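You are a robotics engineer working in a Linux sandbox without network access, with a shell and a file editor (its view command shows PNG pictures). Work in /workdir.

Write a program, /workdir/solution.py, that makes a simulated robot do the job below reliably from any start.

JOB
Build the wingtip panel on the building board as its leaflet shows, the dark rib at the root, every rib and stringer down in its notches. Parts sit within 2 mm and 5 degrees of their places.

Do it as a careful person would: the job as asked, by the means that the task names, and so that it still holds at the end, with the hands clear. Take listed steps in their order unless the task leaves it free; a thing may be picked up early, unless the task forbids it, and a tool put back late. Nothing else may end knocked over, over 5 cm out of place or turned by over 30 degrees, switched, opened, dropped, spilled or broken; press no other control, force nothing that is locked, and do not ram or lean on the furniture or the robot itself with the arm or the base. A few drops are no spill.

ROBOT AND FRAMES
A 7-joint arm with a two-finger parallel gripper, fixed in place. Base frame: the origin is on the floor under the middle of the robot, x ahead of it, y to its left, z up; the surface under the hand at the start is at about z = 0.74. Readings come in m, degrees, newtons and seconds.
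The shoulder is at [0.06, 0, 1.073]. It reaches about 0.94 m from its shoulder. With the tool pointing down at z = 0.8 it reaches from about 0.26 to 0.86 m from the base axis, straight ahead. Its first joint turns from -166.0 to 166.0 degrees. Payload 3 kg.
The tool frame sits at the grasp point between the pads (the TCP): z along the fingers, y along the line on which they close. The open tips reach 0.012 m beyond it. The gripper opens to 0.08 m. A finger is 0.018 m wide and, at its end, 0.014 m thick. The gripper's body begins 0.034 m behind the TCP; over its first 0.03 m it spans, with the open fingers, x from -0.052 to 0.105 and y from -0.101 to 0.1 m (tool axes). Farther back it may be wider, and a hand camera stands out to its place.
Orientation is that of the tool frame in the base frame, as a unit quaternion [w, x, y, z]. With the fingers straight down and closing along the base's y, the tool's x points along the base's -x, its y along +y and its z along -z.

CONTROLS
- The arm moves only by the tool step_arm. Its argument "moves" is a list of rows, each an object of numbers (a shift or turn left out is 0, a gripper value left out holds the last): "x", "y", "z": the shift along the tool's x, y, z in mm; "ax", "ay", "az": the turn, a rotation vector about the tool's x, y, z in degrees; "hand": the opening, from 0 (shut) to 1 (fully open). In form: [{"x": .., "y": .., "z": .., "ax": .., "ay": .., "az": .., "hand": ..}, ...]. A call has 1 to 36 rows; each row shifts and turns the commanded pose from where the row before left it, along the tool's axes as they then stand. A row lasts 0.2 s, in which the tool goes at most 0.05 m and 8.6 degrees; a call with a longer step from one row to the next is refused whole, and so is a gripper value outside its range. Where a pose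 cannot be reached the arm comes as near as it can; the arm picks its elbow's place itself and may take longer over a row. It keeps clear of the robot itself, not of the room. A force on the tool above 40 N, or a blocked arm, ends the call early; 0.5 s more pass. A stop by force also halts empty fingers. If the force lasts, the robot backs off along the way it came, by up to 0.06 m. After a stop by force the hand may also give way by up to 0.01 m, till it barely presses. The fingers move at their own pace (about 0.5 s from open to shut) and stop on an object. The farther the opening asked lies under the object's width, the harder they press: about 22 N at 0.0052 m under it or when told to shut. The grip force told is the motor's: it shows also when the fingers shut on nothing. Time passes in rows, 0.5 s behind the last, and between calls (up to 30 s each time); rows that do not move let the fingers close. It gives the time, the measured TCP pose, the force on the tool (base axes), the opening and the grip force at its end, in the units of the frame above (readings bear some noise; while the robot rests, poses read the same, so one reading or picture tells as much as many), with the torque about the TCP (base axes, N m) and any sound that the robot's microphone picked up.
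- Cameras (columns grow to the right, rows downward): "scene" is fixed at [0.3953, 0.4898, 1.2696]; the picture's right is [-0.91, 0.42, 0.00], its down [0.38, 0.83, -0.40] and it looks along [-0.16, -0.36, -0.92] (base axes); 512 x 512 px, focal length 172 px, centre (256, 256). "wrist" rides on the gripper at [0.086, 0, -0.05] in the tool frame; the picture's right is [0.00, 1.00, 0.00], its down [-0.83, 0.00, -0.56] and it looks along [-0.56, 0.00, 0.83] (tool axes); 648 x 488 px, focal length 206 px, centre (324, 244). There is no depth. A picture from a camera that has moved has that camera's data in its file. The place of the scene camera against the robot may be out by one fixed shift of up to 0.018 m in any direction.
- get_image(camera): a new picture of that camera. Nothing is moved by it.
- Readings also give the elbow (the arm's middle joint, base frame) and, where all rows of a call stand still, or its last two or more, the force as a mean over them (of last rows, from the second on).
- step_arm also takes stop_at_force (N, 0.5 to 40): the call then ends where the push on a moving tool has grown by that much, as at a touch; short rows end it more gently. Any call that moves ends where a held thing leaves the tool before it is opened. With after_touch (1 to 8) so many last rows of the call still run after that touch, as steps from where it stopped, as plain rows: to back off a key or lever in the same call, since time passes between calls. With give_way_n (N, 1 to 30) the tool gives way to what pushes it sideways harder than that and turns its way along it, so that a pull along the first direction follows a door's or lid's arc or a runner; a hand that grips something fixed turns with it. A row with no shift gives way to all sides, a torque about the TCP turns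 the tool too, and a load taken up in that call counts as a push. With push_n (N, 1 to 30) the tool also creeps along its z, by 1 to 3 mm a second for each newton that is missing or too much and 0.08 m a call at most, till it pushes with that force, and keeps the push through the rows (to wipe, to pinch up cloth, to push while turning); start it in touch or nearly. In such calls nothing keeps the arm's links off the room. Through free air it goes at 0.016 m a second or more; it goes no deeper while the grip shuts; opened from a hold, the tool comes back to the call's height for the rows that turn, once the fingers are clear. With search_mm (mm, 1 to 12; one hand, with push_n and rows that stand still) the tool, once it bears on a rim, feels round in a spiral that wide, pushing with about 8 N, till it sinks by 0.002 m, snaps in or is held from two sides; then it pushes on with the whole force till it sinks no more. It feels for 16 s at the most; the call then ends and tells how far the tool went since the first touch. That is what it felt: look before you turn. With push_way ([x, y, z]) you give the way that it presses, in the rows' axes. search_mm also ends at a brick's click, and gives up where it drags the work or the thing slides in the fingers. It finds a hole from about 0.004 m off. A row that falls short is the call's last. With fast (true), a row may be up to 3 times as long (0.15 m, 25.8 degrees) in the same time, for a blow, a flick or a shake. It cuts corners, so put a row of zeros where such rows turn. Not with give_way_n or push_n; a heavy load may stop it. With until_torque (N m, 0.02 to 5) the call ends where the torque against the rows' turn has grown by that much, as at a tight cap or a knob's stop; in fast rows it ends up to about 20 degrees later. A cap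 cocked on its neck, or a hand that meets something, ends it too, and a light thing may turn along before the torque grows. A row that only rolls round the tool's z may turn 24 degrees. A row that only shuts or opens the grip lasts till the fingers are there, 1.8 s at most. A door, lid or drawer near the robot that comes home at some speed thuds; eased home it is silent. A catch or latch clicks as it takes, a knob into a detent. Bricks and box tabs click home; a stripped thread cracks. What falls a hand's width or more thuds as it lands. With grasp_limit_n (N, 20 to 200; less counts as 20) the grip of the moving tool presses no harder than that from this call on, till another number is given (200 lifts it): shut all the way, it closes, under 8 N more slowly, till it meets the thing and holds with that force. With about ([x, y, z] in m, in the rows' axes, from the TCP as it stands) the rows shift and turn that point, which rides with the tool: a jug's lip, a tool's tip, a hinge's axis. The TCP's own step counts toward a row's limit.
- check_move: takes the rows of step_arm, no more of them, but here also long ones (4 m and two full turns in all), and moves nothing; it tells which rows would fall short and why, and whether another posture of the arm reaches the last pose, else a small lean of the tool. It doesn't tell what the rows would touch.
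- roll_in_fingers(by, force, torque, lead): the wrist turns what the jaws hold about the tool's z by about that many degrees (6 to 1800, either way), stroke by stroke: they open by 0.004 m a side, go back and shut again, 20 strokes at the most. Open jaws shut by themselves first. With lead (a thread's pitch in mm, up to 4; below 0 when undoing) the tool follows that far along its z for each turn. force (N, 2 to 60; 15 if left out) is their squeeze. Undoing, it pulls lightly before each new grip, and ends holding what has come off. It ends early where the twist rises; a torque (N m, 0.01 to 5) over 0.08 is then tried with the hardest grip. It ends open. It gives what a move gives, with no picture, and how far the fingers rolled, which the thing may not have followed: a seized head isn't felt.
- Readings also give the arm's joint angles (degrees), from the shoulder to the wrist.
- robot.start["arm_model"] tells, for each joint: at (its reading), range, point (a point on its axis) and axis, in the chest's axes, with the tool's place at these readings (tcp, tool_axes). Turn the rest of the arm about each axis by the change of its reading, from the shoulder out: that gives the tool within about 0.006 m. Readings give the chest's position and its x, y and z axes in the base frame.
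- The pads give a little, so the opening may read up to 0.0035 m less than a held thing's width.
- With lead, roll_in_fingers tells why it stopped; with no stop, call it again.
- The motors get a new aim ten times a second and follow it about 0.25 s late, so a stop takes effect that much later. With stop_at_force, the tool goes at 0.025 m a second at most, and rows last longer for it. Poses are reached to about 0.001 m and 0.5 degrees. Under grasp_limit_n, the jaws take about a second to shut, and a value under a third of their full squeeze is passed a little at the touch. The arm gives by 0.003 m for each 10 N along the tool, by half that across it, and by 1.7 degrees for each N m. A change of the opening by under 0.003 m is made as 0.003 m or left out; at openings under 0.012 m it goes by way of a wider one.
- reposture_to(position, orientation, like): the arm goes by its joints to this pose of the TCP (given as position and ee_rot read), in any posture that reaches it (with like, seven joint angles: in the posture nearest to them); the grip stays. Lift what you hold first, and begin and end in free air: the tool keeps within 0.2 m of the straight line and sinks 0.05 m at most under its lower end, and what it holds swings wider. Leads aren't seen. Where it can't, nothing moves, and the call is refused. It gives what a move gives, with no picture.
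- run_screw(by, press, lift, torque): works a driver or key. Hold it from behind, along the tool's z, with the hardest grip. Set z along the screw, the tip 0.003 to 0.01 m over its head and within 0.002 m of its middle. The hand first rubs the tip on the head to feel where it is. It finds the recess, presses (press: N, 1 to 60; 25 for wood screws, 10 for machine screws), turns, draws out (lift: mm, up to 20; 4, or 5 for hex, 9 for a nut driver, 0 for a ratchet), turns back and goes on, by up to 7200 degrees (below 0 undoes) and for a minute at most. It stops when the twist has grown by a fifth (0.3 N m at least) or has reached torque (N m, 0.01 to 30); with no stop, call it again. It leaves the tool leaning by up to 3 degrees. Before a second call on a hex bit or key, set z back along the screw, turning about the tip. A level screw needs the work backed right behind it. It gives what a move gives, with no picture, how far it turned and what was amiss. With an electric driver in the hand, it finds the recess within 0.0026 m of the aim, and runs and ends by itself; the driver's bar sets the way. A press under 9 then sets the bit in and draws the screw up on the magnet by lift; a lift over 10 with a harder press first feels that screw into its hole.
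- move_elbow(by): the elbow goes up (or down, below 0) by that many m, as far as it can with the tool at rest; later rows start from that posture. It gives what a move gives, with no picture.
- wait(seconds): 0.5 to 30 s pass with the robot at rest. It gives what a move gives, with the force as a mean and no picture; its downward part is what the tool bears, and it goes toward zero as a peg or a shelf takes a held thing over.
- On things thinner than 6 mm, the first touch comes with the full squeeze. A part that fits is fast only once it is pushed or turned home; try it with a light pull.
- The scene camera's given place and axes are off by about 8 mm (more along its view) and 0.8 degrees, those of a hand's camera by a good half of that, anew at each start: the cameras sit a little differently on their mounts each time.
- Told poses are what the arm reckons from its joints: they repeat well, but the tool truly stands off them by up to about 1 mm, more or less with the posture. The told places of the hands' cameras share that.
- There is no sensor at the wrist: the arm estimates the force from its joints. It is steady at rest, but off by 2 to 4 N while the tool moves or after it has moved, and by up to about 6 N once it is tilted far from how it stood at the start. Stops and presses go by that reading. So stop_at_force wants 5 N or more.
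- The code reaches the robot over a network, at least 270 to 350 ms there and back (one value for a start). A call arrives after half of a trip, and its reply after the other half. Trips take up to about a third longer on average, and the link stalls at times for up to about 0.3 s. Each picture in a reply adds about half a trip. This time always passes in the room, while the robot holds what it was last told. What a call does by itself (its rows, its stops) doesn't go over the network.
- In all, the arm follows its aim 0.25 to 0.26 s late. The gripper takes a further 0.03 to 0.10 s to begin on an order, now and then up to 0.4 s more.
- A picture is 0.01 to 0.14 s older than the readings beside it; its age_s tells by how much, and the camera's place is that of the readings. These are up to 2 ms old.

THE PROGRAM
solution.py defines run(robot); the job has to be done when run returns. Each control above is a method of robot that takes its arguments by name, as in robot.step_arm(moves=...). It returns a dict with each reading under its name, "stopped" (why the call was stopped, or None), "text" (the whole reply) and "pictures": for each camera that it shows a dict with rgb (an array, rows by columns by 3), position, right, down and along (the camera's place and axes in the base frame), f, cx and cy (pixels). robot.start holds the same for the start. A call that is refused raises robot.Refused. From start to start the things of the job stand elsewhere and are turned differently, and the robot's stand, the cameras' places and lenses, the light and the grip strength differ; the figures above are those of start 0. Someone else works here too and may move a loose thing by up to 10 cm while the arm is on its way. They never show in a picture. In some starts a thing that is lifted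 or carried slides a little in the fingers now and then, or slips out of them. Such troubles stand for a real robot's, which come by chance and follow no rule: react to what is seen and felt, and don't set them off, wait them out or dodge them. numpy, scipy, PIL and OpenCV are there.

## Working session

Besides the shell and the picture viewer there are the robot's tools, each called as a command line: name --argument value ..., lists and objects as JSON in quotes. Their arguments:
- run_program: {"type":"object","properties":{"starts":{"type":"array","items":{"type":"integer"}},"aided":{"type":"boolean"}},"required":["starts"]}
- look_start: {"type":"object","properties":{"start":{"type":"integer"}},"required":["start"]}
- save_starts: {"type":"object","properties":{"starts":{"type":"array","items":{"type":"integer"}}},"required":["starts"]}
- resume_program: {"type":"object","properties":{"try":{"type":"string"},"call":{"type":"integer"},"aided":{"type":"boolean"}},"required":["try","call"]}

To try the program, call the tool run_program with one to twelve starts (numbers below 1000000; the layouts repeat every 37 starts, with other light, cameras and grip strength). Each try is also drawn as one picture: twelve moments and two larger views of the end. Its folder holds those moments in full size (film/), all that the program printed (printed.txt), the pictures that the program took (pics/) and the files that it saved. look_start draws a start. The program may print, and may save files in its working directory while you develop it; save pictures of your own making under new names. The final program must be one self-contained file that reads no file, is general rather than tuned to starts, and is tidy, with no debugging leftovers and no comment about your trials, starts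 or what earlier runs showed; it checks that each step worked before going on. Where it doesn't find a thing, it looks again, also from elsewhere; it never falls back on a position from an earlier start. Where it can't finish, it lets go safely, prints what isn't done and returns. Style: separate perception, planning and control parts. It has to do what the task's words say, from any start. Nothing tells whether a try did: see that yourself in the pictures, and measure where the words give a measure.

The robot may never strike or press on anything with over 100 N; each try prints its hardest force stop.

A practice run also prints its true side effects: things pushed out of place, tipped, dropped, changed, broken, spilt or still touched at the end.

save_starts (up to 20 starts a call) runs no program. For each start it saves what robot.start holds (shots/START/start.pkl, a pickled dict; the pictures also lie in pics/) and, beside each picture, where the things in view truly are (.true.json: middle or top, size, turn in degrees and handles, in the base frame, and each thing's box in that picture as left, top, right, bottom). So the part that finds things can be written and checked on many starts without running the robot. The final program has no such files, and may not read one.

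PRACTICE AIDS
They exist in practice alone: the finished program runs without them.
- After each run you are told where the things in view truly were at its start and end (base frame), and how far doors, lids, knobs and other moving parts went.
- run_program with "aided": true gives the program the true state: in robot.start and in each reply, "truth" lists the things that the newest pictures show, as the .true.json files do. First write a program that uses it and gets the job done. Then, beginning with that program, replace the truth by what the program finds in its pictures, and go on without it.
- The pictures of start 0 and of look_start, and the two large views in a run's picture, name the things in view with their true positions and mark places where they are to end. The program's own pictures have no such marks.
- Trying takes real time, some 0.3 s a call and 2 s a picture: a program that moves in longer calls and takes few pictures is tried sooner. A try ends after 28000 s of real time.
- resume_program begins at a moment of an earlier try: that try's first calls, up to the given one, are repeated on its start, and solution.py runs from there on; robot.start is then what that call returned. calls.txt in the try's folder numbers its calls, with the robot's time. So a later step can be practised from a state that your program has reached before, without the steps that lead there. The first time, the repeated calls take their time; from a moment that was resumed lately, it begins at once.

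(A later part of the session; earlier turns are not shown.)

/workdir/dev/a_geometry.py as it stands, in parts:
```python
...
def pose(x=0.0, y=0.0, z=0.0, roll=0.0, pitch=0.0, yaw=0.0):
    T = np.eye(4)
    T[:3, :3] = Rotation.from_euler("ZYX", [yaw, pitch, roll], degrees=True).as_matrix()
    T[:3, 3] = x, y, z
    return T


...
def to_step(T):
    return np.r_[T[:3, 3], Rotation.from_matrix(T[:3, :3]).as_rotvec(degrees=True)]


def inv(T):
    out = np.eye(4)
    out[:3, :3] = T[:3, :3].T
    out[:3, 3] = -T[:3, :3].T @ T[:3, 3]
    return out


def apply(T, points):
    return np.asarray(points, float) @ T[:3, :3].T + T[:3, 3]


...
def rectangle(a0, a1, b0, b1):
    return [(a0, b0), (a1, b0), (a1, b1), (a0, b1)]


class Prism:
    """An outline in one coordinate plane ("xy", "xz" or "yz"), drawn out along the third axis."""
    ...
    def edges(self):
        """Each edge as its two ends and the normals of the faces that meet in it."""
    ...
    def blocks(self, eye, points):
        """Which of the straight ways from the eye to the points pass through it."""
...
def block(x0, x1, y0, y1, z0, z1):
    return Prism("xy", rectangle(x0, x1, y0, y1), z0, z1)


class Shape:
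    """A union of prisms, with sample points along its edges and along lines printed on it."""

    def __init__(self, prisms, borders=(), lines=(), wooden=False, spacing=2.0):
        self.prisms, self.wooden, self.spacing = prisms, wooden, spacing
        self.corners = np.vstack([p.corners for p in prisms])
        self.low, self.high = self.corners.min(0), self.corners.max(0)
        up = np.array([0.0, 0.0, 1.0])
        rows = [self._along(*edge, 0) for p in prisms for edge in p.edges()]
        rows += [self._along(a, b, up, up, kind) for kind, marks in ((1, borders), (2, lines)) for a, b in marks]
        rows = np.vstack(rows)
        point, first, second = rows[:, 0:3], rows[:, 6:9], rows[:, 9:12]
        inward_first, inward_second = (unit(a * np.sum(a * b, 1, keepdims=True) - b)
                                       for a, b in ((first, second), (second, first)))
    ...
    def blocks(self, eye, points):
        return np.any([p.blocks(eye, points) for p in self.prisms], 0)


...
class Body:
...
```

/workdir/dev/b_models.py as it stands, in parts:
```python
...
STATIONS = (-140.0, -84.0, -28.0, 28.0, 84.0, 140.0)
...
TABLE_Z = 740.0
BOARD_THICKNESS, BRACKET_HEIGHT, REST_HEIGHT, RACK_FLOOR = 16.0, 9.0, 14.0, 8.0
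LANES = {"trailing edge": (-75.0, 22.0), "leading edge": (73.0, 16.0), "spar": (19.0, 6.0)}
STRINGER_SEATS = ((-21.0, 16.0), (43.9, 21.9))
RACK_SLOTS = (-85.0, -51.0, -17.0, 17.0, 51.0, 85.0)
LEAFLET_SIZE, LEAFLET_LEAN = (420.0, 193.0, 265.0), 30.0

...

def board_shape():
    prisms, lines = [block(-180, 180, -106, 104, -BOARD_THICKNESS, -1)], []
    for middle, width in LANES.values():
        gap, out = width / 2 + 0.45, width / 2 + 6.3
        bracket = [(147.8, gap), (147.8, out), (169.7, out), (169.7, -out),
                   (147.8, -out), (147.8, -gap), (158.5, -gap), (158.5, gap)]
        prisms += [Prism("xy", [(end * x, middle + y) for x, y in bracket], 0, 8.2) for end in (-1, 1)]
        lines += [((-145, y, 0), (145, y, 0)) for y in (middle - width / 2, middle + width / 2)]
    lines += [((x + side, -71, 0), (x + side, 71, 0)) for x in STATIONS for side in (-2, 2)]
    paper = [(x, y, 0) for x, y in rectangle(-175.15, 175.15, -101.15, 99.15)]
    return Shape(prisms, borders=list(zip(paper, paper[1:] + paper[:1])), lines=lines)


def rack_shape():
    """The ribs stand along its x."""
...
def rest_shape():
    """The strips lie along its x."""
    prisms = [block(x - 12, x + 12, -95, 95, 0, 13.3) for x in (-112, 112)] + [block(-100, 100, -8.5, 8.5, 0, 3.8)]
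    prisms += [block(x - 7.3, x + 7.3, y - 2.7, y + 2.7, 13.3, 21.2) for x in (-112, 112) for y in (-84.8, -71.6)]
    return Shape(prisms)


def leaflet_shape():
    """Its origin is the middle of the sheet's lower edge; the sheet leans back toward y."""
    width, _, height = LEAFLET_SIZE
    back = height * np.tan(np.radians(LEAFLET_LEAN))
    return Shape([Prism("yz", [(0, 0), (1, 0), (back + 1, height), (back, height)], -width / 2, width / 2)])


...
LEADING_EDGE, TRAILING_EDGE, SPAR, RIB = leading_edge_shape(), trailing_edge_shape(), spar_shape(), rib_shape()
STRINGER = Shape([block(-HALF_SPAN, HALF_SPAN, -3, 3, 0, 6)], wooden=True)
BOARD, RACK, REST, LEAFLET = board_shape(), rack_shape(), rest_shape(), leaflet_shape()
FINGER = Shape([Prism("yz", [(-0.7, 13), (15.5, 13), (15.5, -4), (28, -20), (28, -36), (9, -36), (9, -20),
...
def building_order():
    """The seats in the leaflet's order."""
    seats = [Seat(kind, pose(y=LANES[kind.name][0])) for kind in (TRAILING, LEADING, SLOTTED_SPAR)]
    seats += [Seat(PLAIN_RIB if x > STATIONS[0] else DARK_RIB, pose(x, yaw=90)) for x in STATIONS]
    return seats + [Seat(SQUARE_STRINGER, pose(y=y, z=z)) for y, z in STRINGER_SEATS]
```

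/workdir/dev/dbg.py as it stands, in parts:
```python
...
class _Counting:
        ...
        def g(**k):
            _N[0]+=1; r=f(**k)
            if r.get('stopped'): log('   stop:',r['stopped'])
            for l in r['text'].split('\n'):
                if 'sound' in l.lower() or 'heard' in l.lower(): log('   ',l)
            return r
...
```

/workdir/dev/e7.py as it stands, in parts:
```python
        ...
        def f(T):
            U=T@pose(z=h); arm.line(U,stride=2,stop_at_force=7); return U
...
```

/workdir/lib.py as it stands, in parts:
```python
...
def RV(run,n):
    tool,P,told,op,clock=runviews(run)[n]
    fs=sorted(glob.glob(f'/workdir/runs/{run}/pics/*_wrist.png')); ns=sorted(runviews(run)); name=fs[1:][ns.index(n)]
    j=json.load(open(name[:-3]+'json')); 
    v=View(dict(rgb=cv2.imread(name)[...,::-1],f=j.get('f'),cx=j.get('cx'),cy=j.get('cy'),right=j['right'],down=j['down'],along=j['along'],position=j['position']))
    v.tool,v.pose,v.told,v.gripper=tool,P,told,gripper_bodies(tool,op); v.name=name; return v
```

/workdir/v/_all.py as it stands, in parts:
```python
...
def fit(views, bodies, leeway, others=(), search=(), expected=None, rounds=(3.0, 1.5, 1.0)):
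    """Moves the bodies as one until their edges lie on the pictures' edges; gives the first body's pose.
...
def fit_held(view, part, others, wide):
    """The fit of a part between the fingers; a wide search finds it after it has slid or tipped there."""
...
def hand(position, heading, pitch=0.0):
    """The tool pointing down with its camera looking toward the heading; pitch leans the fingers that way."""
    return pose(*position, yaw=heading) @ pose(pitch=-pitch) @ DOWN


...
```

```bash
cd /workdir && python3 - <<'E'
p='dev/b_models.py'; s=open(p).read()
a=s.index("def board_shape("); b=s.index("def leaflet_shape(")
s=s[:a]+'''def board_shape():
    prisms = [block(-180, 180, -106, 104, -BOARD_THICKNESS, -0.1), block(-175.15, 175.15, -101.15, 99.15, -0.1, PAPER)]
    lines = [((x + side, -71, PAPER), (x + side, 71, PAPER)) for x in STATIONS for side in (-2, 2)]
    for middle, width in LANES.values():
        gap, out = width / 2 + 0.45, width / 2 + 6.3
        bracket = [(147.8, gap), (147.8, out), (169.7, out), (169.7, -out),
                   (147.8, -out), (147.8, -gap), (158.5, -gap), (158.5, gap)]
        prisms += [Prism("xy", [(end * x, middle + y) for x, y in bracket], PAPER, BRACKET_HEIGHT) for end in (-1, 1)]
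        lines += [((-145, y, PAPER), (145, y, PAPER)) for y in (middle - width / 2, middle + width / 2)]
    return Shape(prisms, lines)


'''+s[b:]
s=s.replace("BOARD_THICKNESS, BRACKET_HEIGHT, REST_HEIGHT, RACK_FLOOR = 16.0, 9.0, 14.0, 8.0","BOARD_THICKNESS, PAPER, BRACKET_HEIGHT, REST_HEIGHT, RACK_FLOOR = 16.0, 0.8, 9.0, 14.0, 8.0")
s=s.replace("RACK_SLOTS = (-85.0, -51.0, -17.0, 17.0, 51.0, 85.0)\n","")
s=s.replace("BOARD, RACK, REST, LEAFLET = board_shape(), rack_shape(), rest_shape(), leaflet_shape()","BOARD, LEAFLET = board_shape(), leaflet_shape()")
open(p,'w').write(s)
E
cp dev/a_geometry.py /tmp/a_old.py
python3 - <<'E'
p='/workdir/dev/b_models.py'; s=open(p).read()
s=s.replace('''    prisms = [block(-180, 180, -106, 104, -BOARD_THICKNESS, -0.1), block(-175.15, 175.15, -101.15, 99.15, -0.1, PAPER)]
''','''    prisms = [block(-180, 180, -106, 104, -BOARD_THICKNESS, -0.1)]
''').replace('''    return Shape(prisms, lines)
''','''    paper = [(x, y, PAPER) for x, y in rectangle(-175.15, 175.15, -101.15, 99.15)]
    return Shape(prisms, list(zip(paper, paper[1:] + paper[:1])), lines, covers=[block(-175, 175, -101, 99, -1, PAPER - 0.1)])
''')
open(p,'w').write(s)
p='/workdir/dev/a_geometry.py'; s=open(p).read()
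s=s.replace('''    """A union of prisms, with sample points along its edges and along lines printed on it."""

    def __init__(self, prisms, borders=(), lines=(), wooden=False, spacing=2.0):
        self.prisms, self.wooden, self.spacing = prisms, wooden, spacing
''','''    """A union of prisms, with sample points along its edges and along borders and lines printed on it.  Covers are
    further prisms that hide things but show no edges."""

    def __init__(self, prisms, borders=(), lines=(), covers=(), wooden=False, spacing=2.0):
        self.prisms, self.covers, self.wooden, self.spacing = prisms, list(covers), wooden, spacing
''').replace("[p.blocks(eye, points) for p in self.prisms]","[p.blocks(eye, points) for p in self.prisms + self.covers]")
open(p,'w').write(s)
E
cat > t18.py <<'E'
from lib import *
B=pose(433,484,740,yaw=-44)@pose(y=1,z=15.2); seats=building_order()
def board(v,others):
    b=B
    for k in range(2): b=fit([v],[Body(BOARD,b)],(3,3,3,.3,.3,1),others,[((0,1),(3,3)),((1,5),(2,1))] if k==0 else []).pose
    return b
for r,ns in (('016_start3',(83,85)),('017_start3',(131,133)),('014_start3',(113,115))):
    vs=[RV(r,n) for n in ns]; strips=[Body(s.kind.shape,B@s.place) for s in seats[:3]]
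    for v in vs: v.pose=B@inv(board(v,strips))@v.pose; v.gripper=[]
    for s,p in zip(seats,strips):
        P=p.pose
        for k in range(3): f=fit(vs,[Body(p.shape,P)],(1,1,1,.3,.5,.5),[Body(BOARD,B)]+[q for q in strips if q is not p]); P=f.pose
        print(r,s.kind.name,to_step(inv(p.pose)@P),round(f.support,2))
r='016_start3'
v=RV(r,112); held=inv(hand((-3,0,23.5),180)); H=inv(v.tool)@fit_held(v,Body(RIB,v.tool@held),[],1).pose
for n,tag in ((112,'a'),(114,'stuck'),(130,'a'),(132,'stuck'),(160,'a'),(162,'stuck'),(170,'a'),(172,'in'),(178,'a'),(180,'in'),(198,'a'),(200,'in'),(214,'stuck'),(220,'in'),(232,'in'),(238,'in')):
    v=RV(r,n); rib=Body(RIB,v.tool@H); b=board(v,strips+[rib])
    out=f'{n} {tag:6} rib {to_step(inv(b@seats[3].place)@rib.pose)}'
    for s in seats[1:3]:
        P=b@s.place
        for k in range(3): g=fit([v],[Body(s.kind.shape,P)],(.5,.5,.1,.3,.03,.1),[rib,Body(BOARD,b)],expected=b@s.place); P=g.pose
        out+=f' {s.kind.name[:4]} {apply(inv(b@s.place)@P,(-140,0,11))-(-140,0,11)}'
    print(out)
E
python3 t18.py
```

```text
016_start3 trailing edge [ 0.25 -0.18  0.47  0.27 -0.05  0.02] 0.87
016_start3 leading edge [-0.03  0.2   0.47  0.36 -0.01  0.06] 0.89
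016_start3 spar [-0.51 -0.1  -0.04  0.11 -0.11 -0.03] 0.91
017_start3 trailing edge [-0.16 -0.21  0.45  0.26 -0.08  0.02] 0.86
017_start3 leading edge [-0.07 -0.1   0.44  0.31 -0.04 -0.01] 0.89
017_start3 spar [-0.   -0.26 -0.18  0.11 -0.11  0.05] 0.92
014_start3 trailing edge [ 0.33 -0.24  0.54  0.25 -0.06 -0.01] 0.84
014_start3 leading edge [-0.12 -0.16  0.59  0.35 -0.03  0.01] 0.89
014_start3 spar [ 0.11 -0.02 -0.02  0.12 -0.1   0.01] 0.9
112 a      rib [-0.18  0.06 26.12  0.04  0.03  0.28] lead [ 0.32 -0.08  0.06] spar [-0.02 -0.33  0.01]
114 stuck  rib [0.34 0.26 9.7  0.02 0.02 0.33] lead [-0.6   0.37  0.06] spar [-0.08  0.27  0.01]
130 a      rib [-0.34  0.25 25.59  0.03  0.07  0.28] lead [-0.04  0.3   0.04] spar [ 0.03 -0.31  0.02]
132 stuck  rib [ 0.32 -0.22 10.09  0.04  0.03  0.29] lead [-0.36  0.35  0.06] spar [ 0.26 -0.03  0.04]
160 a      rib [ 0.57  0.19 25.45  0.21 -0.32  0.23] lead [0.18 0.24 0.03] spar [0.27 0.03 0.02]
162 stuck  rib [ 0.48 -0.08 10.14  0.23 -0.33  0.19] lead [-0.36  0.28  0.04] spar [ 0.2  -0.02  0.05]
170 a      rib [-0.58 -0.3  25.32  0.21 -0.35  0.24] lead [-0.19  0.36  0.05] spar [0.21 0.04 0.02]
172 in     rib [-0.74 -0.27  1.82  0.22 -0.28  0.27] lead [-0.04  0.31  0.07] spar [ 0.49 -0.48  0.11]
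178 a      rib [-0.35  0.01 25.11  0.35 -0.62  0.09] lead [0.05 0.3  0.04] spar [ 0.45 -0.42  0.06]
180 in     rib [-0.56  0.03  1.33  0.25 -0.27  0.2 ] lead [-0.3   0.29  0.09] spar [ 0.27 -0.48  0.1 ]
198 a      rib [-0.35 -0.67 24.43  0.24 -1.19  0.22] lead [-0.13  0.23  0.03] spar [ 0.28 -0.3   0.05]
200 in     rib [-0.34 -0.26  1.91  0.28 -0.69  0.29] lead [0.09 0.33 0.07] spar [ 0.46 -0.33  0.09]
214 stuck  rib [ 0.52 -0.13  9.36  0.05 -1.94  0.11] lead [-0.21  0.32  0.04] spar [0.34 0.24 0.02]
220 in     rib [-0.53 -0.64  3.3   0.08 -1.91  0.12] lead [0.15 0.29 0.06] spar [ 0.75 -0.96  0.1 ]
232 in     rib [-0.48 -0.47  2.61  0.39 -1.54  0.03] lead [0.16 0.25 0.08] spar [ 0.66 -0.88  0.1 ]
238 in     rib [-0.42  0.16  2.33  0.72 -1.65  0.08] lead [-0.17  0.19  0.08] spar [ 0.45 -0.87  0.11]
```

```bash
cd /workdir && ls && wc -l dev/*.py && cat build.py && cat dev/a_geometry.py dev/b_models.py
```

```text
__pycache__
an.py
ba1.py
ba2.py
build.py
dev
lay.py
lib.py
mont.py
mot.py
pics
runs
shots
shp.py
sl.sh
solution.py
start0
sv.py
t1.py
t10.py
t11.py
t12.py
t13.py
t14.py
t15.py
t16.py
t17.py
t18.py
t2.py
t3.py
t4.py
t5.py
t6.py
t7.py
t8.py
t9.py
tp.py
v
  197 dev/a_geometry.py
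  124 dev/b_models.py
   40 dev/base.py
  241 dev/c_fit.py
  259 dev/d_find.py
   31 dev/dbg.py
   22 dev/e1.py
   39 dev/e2.py
   32 dev/e3.py
   21 dev/e4.py
   12 dev/e5.py
   36 dev/e6.py
   31 dev/e7.py
  172 dev/e_plan.py
   56 dev/f_control.py
  242 dev/g_job.py
   59 dev/x.py
 1614 total
import sys,glob
src=''.join(open(f).read().rstrip('\n')+'\n\n\n' for f in sorted(glob.glob('/workdir/dev/[a-y]_*.py'))).rstrip('\n')+'\n'
for extra in sys.argv[1:]: src+='\n\n'+open('/workdir/dev/'+extra).read()
open('/workdir/solution.py','w').write(src)
"""Builds the wingtip panel on its building board.

Lengths are in mm and angles in degrees, except at the robot's interface.  A pose is a
4 x 4 matrix.  A part's frame has its origin in the middle of its foot, x along its length
and z up.  The board's frame lies in the plan, x from root to tip, y toward the leading edge.
"""
import itertools
from collections import Counter
from dataclasses import dataclass, field
from functools import cached_property

import cv2
import numpy as np
from scipy.optimize import least_squares
from scipy.spatial import cKDTree
from scipy.spatial.transform import Rotation

# ======================================================================================
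# Geometry
# ======================================================================================


def pose(x=0.0, y=0.0, z=0.0, roll=0.0, pitch=0.0, yaw=0.0):
    T = np.eye(4)
    T[:3, :3] = Rotation.from_euler("ZYX", [yaw, pitch, roll], degrees=True).as_matrix()
    T[:3, 3] = x, y, z
    return T


def from_step(step):
    """The pose for a shift and a rotation vector."""
    T = np.eye(4)
    T[:3, :3] = Rotation.from_rotvec(np.asarray(step[3:], float), degrees=True).as_matrix()
    T[:3, 3] = step[:3]
    return T


def to_step(T):
    return np.r_[T[:3, 3], Rotation.from_matrix(T[:3, :3]).as_rotvec(degrees=True)]


def inv(T):
    out = np.eye(4)
    out[:3, :3] = T[:3, :3].T
    out[:3, 3] = -T[:3, :3].T @ T[:3, 3]
    return out


def apply(T, points):
    return np.asarray(points, float) @ T[:3, :3].T + T[:3, 3]


def frame(axes, origin):
    """The pose whose axes are nearest to the given three."""
    u, _, vt = np.linalg.svd(np.column_stack(axes))
    T = np.eye(4)
    T[:3, :3], T[:3, 3] = u @ vt, origin
    return T


def shifted(T, x=0.0, y=0.0, z=0.0):
    """T moved along the base's axes."""
    return pose(x, y, z) @ T


def unit(v):
    return v / np.maximum(np.linalg.norm(v, axis=-1, keepdims=True), 1e-9)


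def wrap(angle):
    return (angle + 180.0) % 360.0 - 180.0


def yaw_of(T):
    return float(np.degrees(np.arctan2(T[1, 0], T[0, 0])))


def rectangle(a0, a1, b0, b1):
    return [(a0, b0), (a1, b0), (a1, b1), (a0, b1)]


class Prism:
    """An outline in one coordinate plane ("xy", "xz" or "yz"), drawn out along the third axis."""

    def __init__(self, plane, outline, low, high, holes=()):
        self.plane = ["xyz".index(c) for c in plane]
        self.axis = 3 - sum(self.plane)
        self.low, self.high = low, high
        self.loops = [self._wound(outline, 1)] + [self._wound(h, -1) for h in holes]
        self.starts = np.vstack(self.loops)
        self.sides = np.vstack([np.roll(p, -1, 0) - p for p in self.loops])
        self.corners = np.vstack([self._lift(self.loops[0], h) for h in (low, high)])
        self.box = self.corners.min(0), self.corners.max(0)

    @staticmethod
    def _wound(points, sign):
        p = np.array(points, float)
        q = np.roll(p, -1, 0)
        return p if sign * np.sum(p[:, 0] * q[:, 1] - p[:, 1] * q[:, 0]) > 0 else p[::-1]

    def _lift(self, flat, height):
        out = np.zeros(np.shape(flat)[:-1] + (3,))
        out[..., self.plane], out[..., self.axis] = flat, height
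        return out

    def edges(self):
        """Each edge as its two ends and the normals of the faces that meet in it."""
        for loop in self.loops:
            side = unit(np.roll(loop, -1, 0) - loop)
            normals = self._lift(np.column_stack([side[:, 1], -side[:, 0]]), 0.0)
            for i, corner in enumerate(loop):
                following = loop[(i + 1) % len(loop)]
                yield self._lift(corner, self.low), self._lift(corner, self.high), normals[i - 1], normals[i]
                for height, sign in ((self.low, -1.0), (self.high, 1.0)):
                    cap = self._lift([0, 0], sign)
                    yield self._lift(corner, height), self._lift(following, height), normals[i], cap

    def _encloses(self, flat):
        rel = flat[:, None] - self.starts
        with np.errstate(divide="ignore", invalid="ignore"):
            share = rel[..., 1] / self.sides[:, 1]
            spans = (rel[..., 1] >= 0) != (rel[..., 1] >= self.sides[:, 1])
            return np.sum(spans & (share * self.sides[:, 0] > rel[..., 0]), 1) % 2 == 1

    def contains(self, points):
        height = points[:, self.axis]
        return (height > self.low) & (height < self.high) & self._encloses(points[:, self.plane])

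    def blocks(self, eye, points):
        """Which of the straight ways from the eye to the points pass through it."""
        way = points - eye
        way[np.abs(way) < 1e-9] = 1e-9
        a, b = (self.box[0] - eye) / way, (self.box[1] - eye) / way
        enter, leave = np.minimum(a, b).max(1).clip(0, None), np.maximum(a, b).min(1).clip(None, 1)
        hit = leave > enter
        if hit.any():
            start = (eye + way[hit] * (enter[hit, None] + 1e-6))[:, self.plane]
            run = (way[hit] * (leave - enter)[hit, None])[:, None, self.plane]
            rel = self.starts - start[:, None]
            with np.errstate(divide="ignore", invalid="ignore"):
                det = run[..., 0] * self.sides[:, 1] - run[..., 1] * self.sides[:, 0]
                s = (rel[..., 0] * self.sides[:, 1] - rel[..., 1] * self.sides[:, 0]) / det
                t = (rel[..., 0] * run[..., 1] - rel[..., 1] * run[..., 0]) / det
            hit[hit] = ((s > 0) & (s < 1) & (t >= 0) & (t <= 1)).any(1) | self._encloses(start)
        return hit


def block(x0, x1, y0, y1, z0, z1):
    return Prism("xy", rectangle(x0, x1, y0, y1), z0, z1)


class Shape:
    """A union of prisms, with sample points along its edges and along borders and lines printed on it.  Covers are
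    further prisms that hide things but show no edges."""

    def __init__(self, prisms, borders=(), lines=(), covers=(), wooden=False, spacing=2.0):
        self.prisms, self.covers, self.wooden, self.spacing = prisms, list(covers), wooden, spacing
        self.corners = np.vstack([p.corners for p in prisms])
        self.low, self.high = self.corners.min(0), self.corners.max(0)
        up = np.array([0.0, 0.0, 1.0])
        rows = [self._along(*edge, 0) for p in prisms for edge in p.edges()]
        rows += [self._along(a, b, up, up, kind) for kind, marks in ((1, borders), (2, lines)) for a, b in marks]
        rows = np.vstack(rows)
        point, first, second = rows[:, 0:3], rows[:, 6:9], rows[:, 9:12]
        inward_first, inward_second = (unit(a * np.sum(a * b, 1, keepdims=True) - b)
                                       for a, b in ((first, second), (second, first)))
        covered = (self.contains(point + 0.02 * first + 0.2 * inward_first)
                   | self.contains(point + 0.02 * second + 0.2 * inward_second))
        rows, self.inward = rows[~covered], (inward_first[~covered], inward_second[~covered])
        self.points, self.tangents = rows[:, 0:3], rows[:, 3:6]
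        self.normals = rows[:, 6:9], rows[:, 9:12]
        self.lengths, self.is_line = rows[:, 12], rows[:, 13] == 2
        self.is_sharp = (rows[:, 13] > 0) | (np.sum(self.normals[0] * self.normals[1], 1) < 0.6)

    def _along(self, a, b, first, second, kind):
        a, b = np.asarray(a, float), np.asarray(b, float)
        length = np.linalg.norm(b - a)
        count = int(round(length / self.spacing)) if length > 1.5 else 0
        points = a + np.outer((np.arange(count) + 0.5) / max(count, 1), b - a)
        rest = np.r_[unit(b - a), first, second, length / max(count, 1), kind]
        return np.hstack([points, np.tile(rest, (count, 1))])

    def contains(self, points):
        return np.any([p.contains(points) for p in self.prisms], 0)

    def blocks(self, eye, points):
        return np.any([p.blocks(eye, points) for p in self.prisms + self.covers], 0)


@dataclass(eq=False)
class Body:
    shape: Shape
    pose: np.ndarray

    def moved(self, T):
        return Body(self.shape, T @ self.pose)

# ======================================================================================
# The kit, the furniture of the job and the gripper
# ======================================================================================

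STATIONS = (-140.0, -84.0, -28.0, 28.0, 84.0, 140.0)
HALF_SPAN, HALF_CHORD = 158.0, 71.5
NOTCH = 4.6
TABLE_Z = 740.0
BOARD_THICKNESS, PAPER, BRACKET_HEIGHT, REST_HEIGHT, RACK_FLOOR = 16.0, 0.8, 9.0, 14.0, 8.0
LANES = {"trailing edge": (-75.0, 22.0), "leading edge": (73.0, 16.0), "spar": (19.0, 6.0)}
STRINGER_SEATS = ((-21.0, 16.0), (43.9, 21.9))
LEAFLET_SIZE, LEAFLET_LEAN = (420.0, 193.0, 265.0), 30.0


def notched_strip(whole, notched):
    cuts = [-HALF_SPAN] + [x + side * NOTCH / 2 for x in STATIONS for side in (-1, 1)] + [HALF_SPAN]
    return Shape([whole] + [Prism("yz", notched, a, b) for a, b in zip(cuts[::2], cuts[1::2])], wooden=True)


def leading_edge_shape():
    nose = [(-1, 0), (4.3, 0), (7, 2), (8, 6), (7, 10.5), (3.3, 13.9), (-1, 16.4)]
    return notched_strip(Prism("yz", nose, -HALF_SPAN, HALF_SPAN), [(-8, 0), (-1, 0), (-1, 16.4), (-8, 19)])


def trailing_edge_shape():
    tail = [(-11, 0), (3, 0), (3, 8.5), (-11, 4)]
    return notched_strip(Prism("yz", tail, -HALF_SPAN, HALF_SPAN), [(3, 0), (11, 0), (11, 10.8), (3, 8.5)])


def spar_shape():
    return notched_strip(block(-HALF_SPAN, HALF_SPAN, -3, 3, 0, 11), rectangle(-3, 3, 11, 22))


def rib_shape():
    outline = [(-71.5, 0), (-71.5, 8.35), (-24.45, 21.45), (-24.45, 15.9), (-17.55, 15.9), (-17.55, 23.1), (2, 27.6),
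               (25, 29.9), (40.55, 28.3), (40.55, 21.85), (47.35, 21.85), (47.35, 26.95), (58.5, 24.1),
               (71.5, 16.8), (71.5, 0), (22.3, 0), (22.3, 11.15), (15.75, 11.15), (15.75, 0)]
    turn = np.radians(np.arange(0, 360, 30))
    holes = [np.column_stack([x + r * np.cos(turn), z + r * np.sin(turn)])
             for x, z, r in ((-36.9, 8.8, 4.1), (-1, 12.8, 7.1), (32, 12.8, 5.1))]
    return Shape([Prism("xz", outline, -2.12, 2.12, holes)], wooden=True, spacing=1.0)


def board_shape():
    prisms = [block(-180, 180, -106, 104, -BOARD_THICKNESS, -0.1)]
    lines = [((x + side, -71, PAPER), (x + side, 71, PAPER)) for x in STATIONS for side in (-2, 2)]
    for middle, width in LANES.values():
        gap, out = width / 2 + 0.45, width / 2 + 6.3
        bracket = [(147.8, gap), (147.8, out), (169.7, out), (169.7, -out),
                   (147.8, -out), (147.8, -gap), (158.5, -gap), (158.5, gap)]
        prisms += [Prism("xy", [(end * x, middle + y) for x, y in bracket], PAPER, BRACKET_HEIGHT) for end in (-1, 1)]
        lines += [((-145, y, PAPER), (145, y, PAPER)) for y in (middle - width / 2, middle + width / 2)]
    paper = [(x, y, PAPER) for x, y in rectangle(-175.15, 175.15, -101.15, 99.15)]
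    return Shape(prisms, list(zip(paper, paper[1:] + paper[:1])), lines, covers=[block(-175, 175, -101, 99, -1, PAPER - 0.1)])


def leaflet_shape():
    """Its origin is the middle of the sheet's lower edge; the sheet leans back toward y."""
    width, _, height = LEAFLET_SIZE
    back = height * np.tan(np.radians(LEAFLET_LEAN))
    return Shape([Prism("yz", [(0, 0), (1, 0), (back + 1, height), (back, height)], -width / 2, width / 2)])


def gripper_bodies(tool, opening):
    return [Body(FINGER, tool @ pose(yaw=turn) @ pose(y=opening / 2)) for turn in (0, 180)] + [Body(PALM, tool)]


LEADING_EDGE, TRAILING_EDGE, SPAR, RIB = leading_edge_shape(), trailing_edge_shape(), spar_shape(), rib_shape()
STRINGER = Shape([block(-HALF_SPAN, HALF_SPAN, -3, 3, 0, 6)], wooden=True)
BOARD, LEAFLET = board_shape(), leaflet_shape()
FINGER = Shape([Prism("yz", [(-0.7, 13), (15.5, 13), (15.5, -4), (28, -20), (28, -36), (9, -36), (9, -20),
                             (6, -7), (-0.7, -7)], -10.5, 10.5)])
PALM = Shape([block(-30, 30, -101, 101, -60, -35)])


@dataclass(eq=False)
class Kind:
    """crest: the x, z, length and width of the top as it shows from above.  grip: the TCP's x and z in the part's
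    frame.  entry: how far over its seat the part begins to engage."""
    name: str
    shape: Shape
    width: float
    crest: tuple
    grip: tuple
    entry: float
    grip_shifts: tuple = (0, -28, 28, -56, 56)
    rolls: tuple = (0, -3, 3, -6, 6)
    symmetric: bool = False

    @property
    def opening(self):
        return self.width + 13.0


TRAILING = Kind("trailing edge", TRAILING_EDGE, 22.0, (0, 7.5, 316, 22), (0, 12.0), BRACKET_HEIGHT)
LEADING = Kind("leading edge", LEADING_EDGE, 16.0, (0, 14.5, 316, 14), (0, 13.5), BRACKET_HEIGHT)
SLOTTED_SPAR = Kind("spar", SPAR, 6.0, (0, 22.0, 316, 6), (0, 20.0), BRACKET_HEIGHT, (0, -56, 56), (0,), True)
DARK_RIB = Kind("dark rib", RIB, 4.0, (0, 22.0, 143, 5), (-3, 23.5), 22.0, (0,), (0,))
PLAIN_RIB = Kind("rib", RIB, 4.0, (0, 22.0, 143, 5), (-3, 23.5), 22.0, (0,), (0,))
SQUARE_STRINGER = Kind("stringer", STRINGER, 6.0, (0, 6.0, 316, 6), (0, 13.0), 7.5, (0, -56, 56), (0,), True)


@dataclass(eq=False)
class Part(Body):
    kind: Kind = None
    quality: float = 0.0


@dataclass(eq=False)
class Seat:
    """A part's place in the board's frame; once it is filled, the part's pose there as last seen."""
    kind: Kind
    place: np.ndarray
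    filled: np.ndarray = None

    def __str__(self):
        return f"{self.kind.name} at x {self.place[0, 3]:.0f}, y {self.place[1, 3]:.0f} mm"


def building_order():
    """The seats in the leaflet's order."""
    seats = [Seat(kind, pose(y=LANES[kind.name][0])) for kind in (TRAILING, LEADING, SLOTTED_SPAR)]
    seats += [Seat(PLAIN_RIB if x > STATIONS[0] else DARK_RIB, pose(x, yaw=90)) for x in STATIONS]
    return seats + [Seat(SQUARE_STRINGER, pose(y=y, z=z)) for y, z in STRINGER_SEATS]
```

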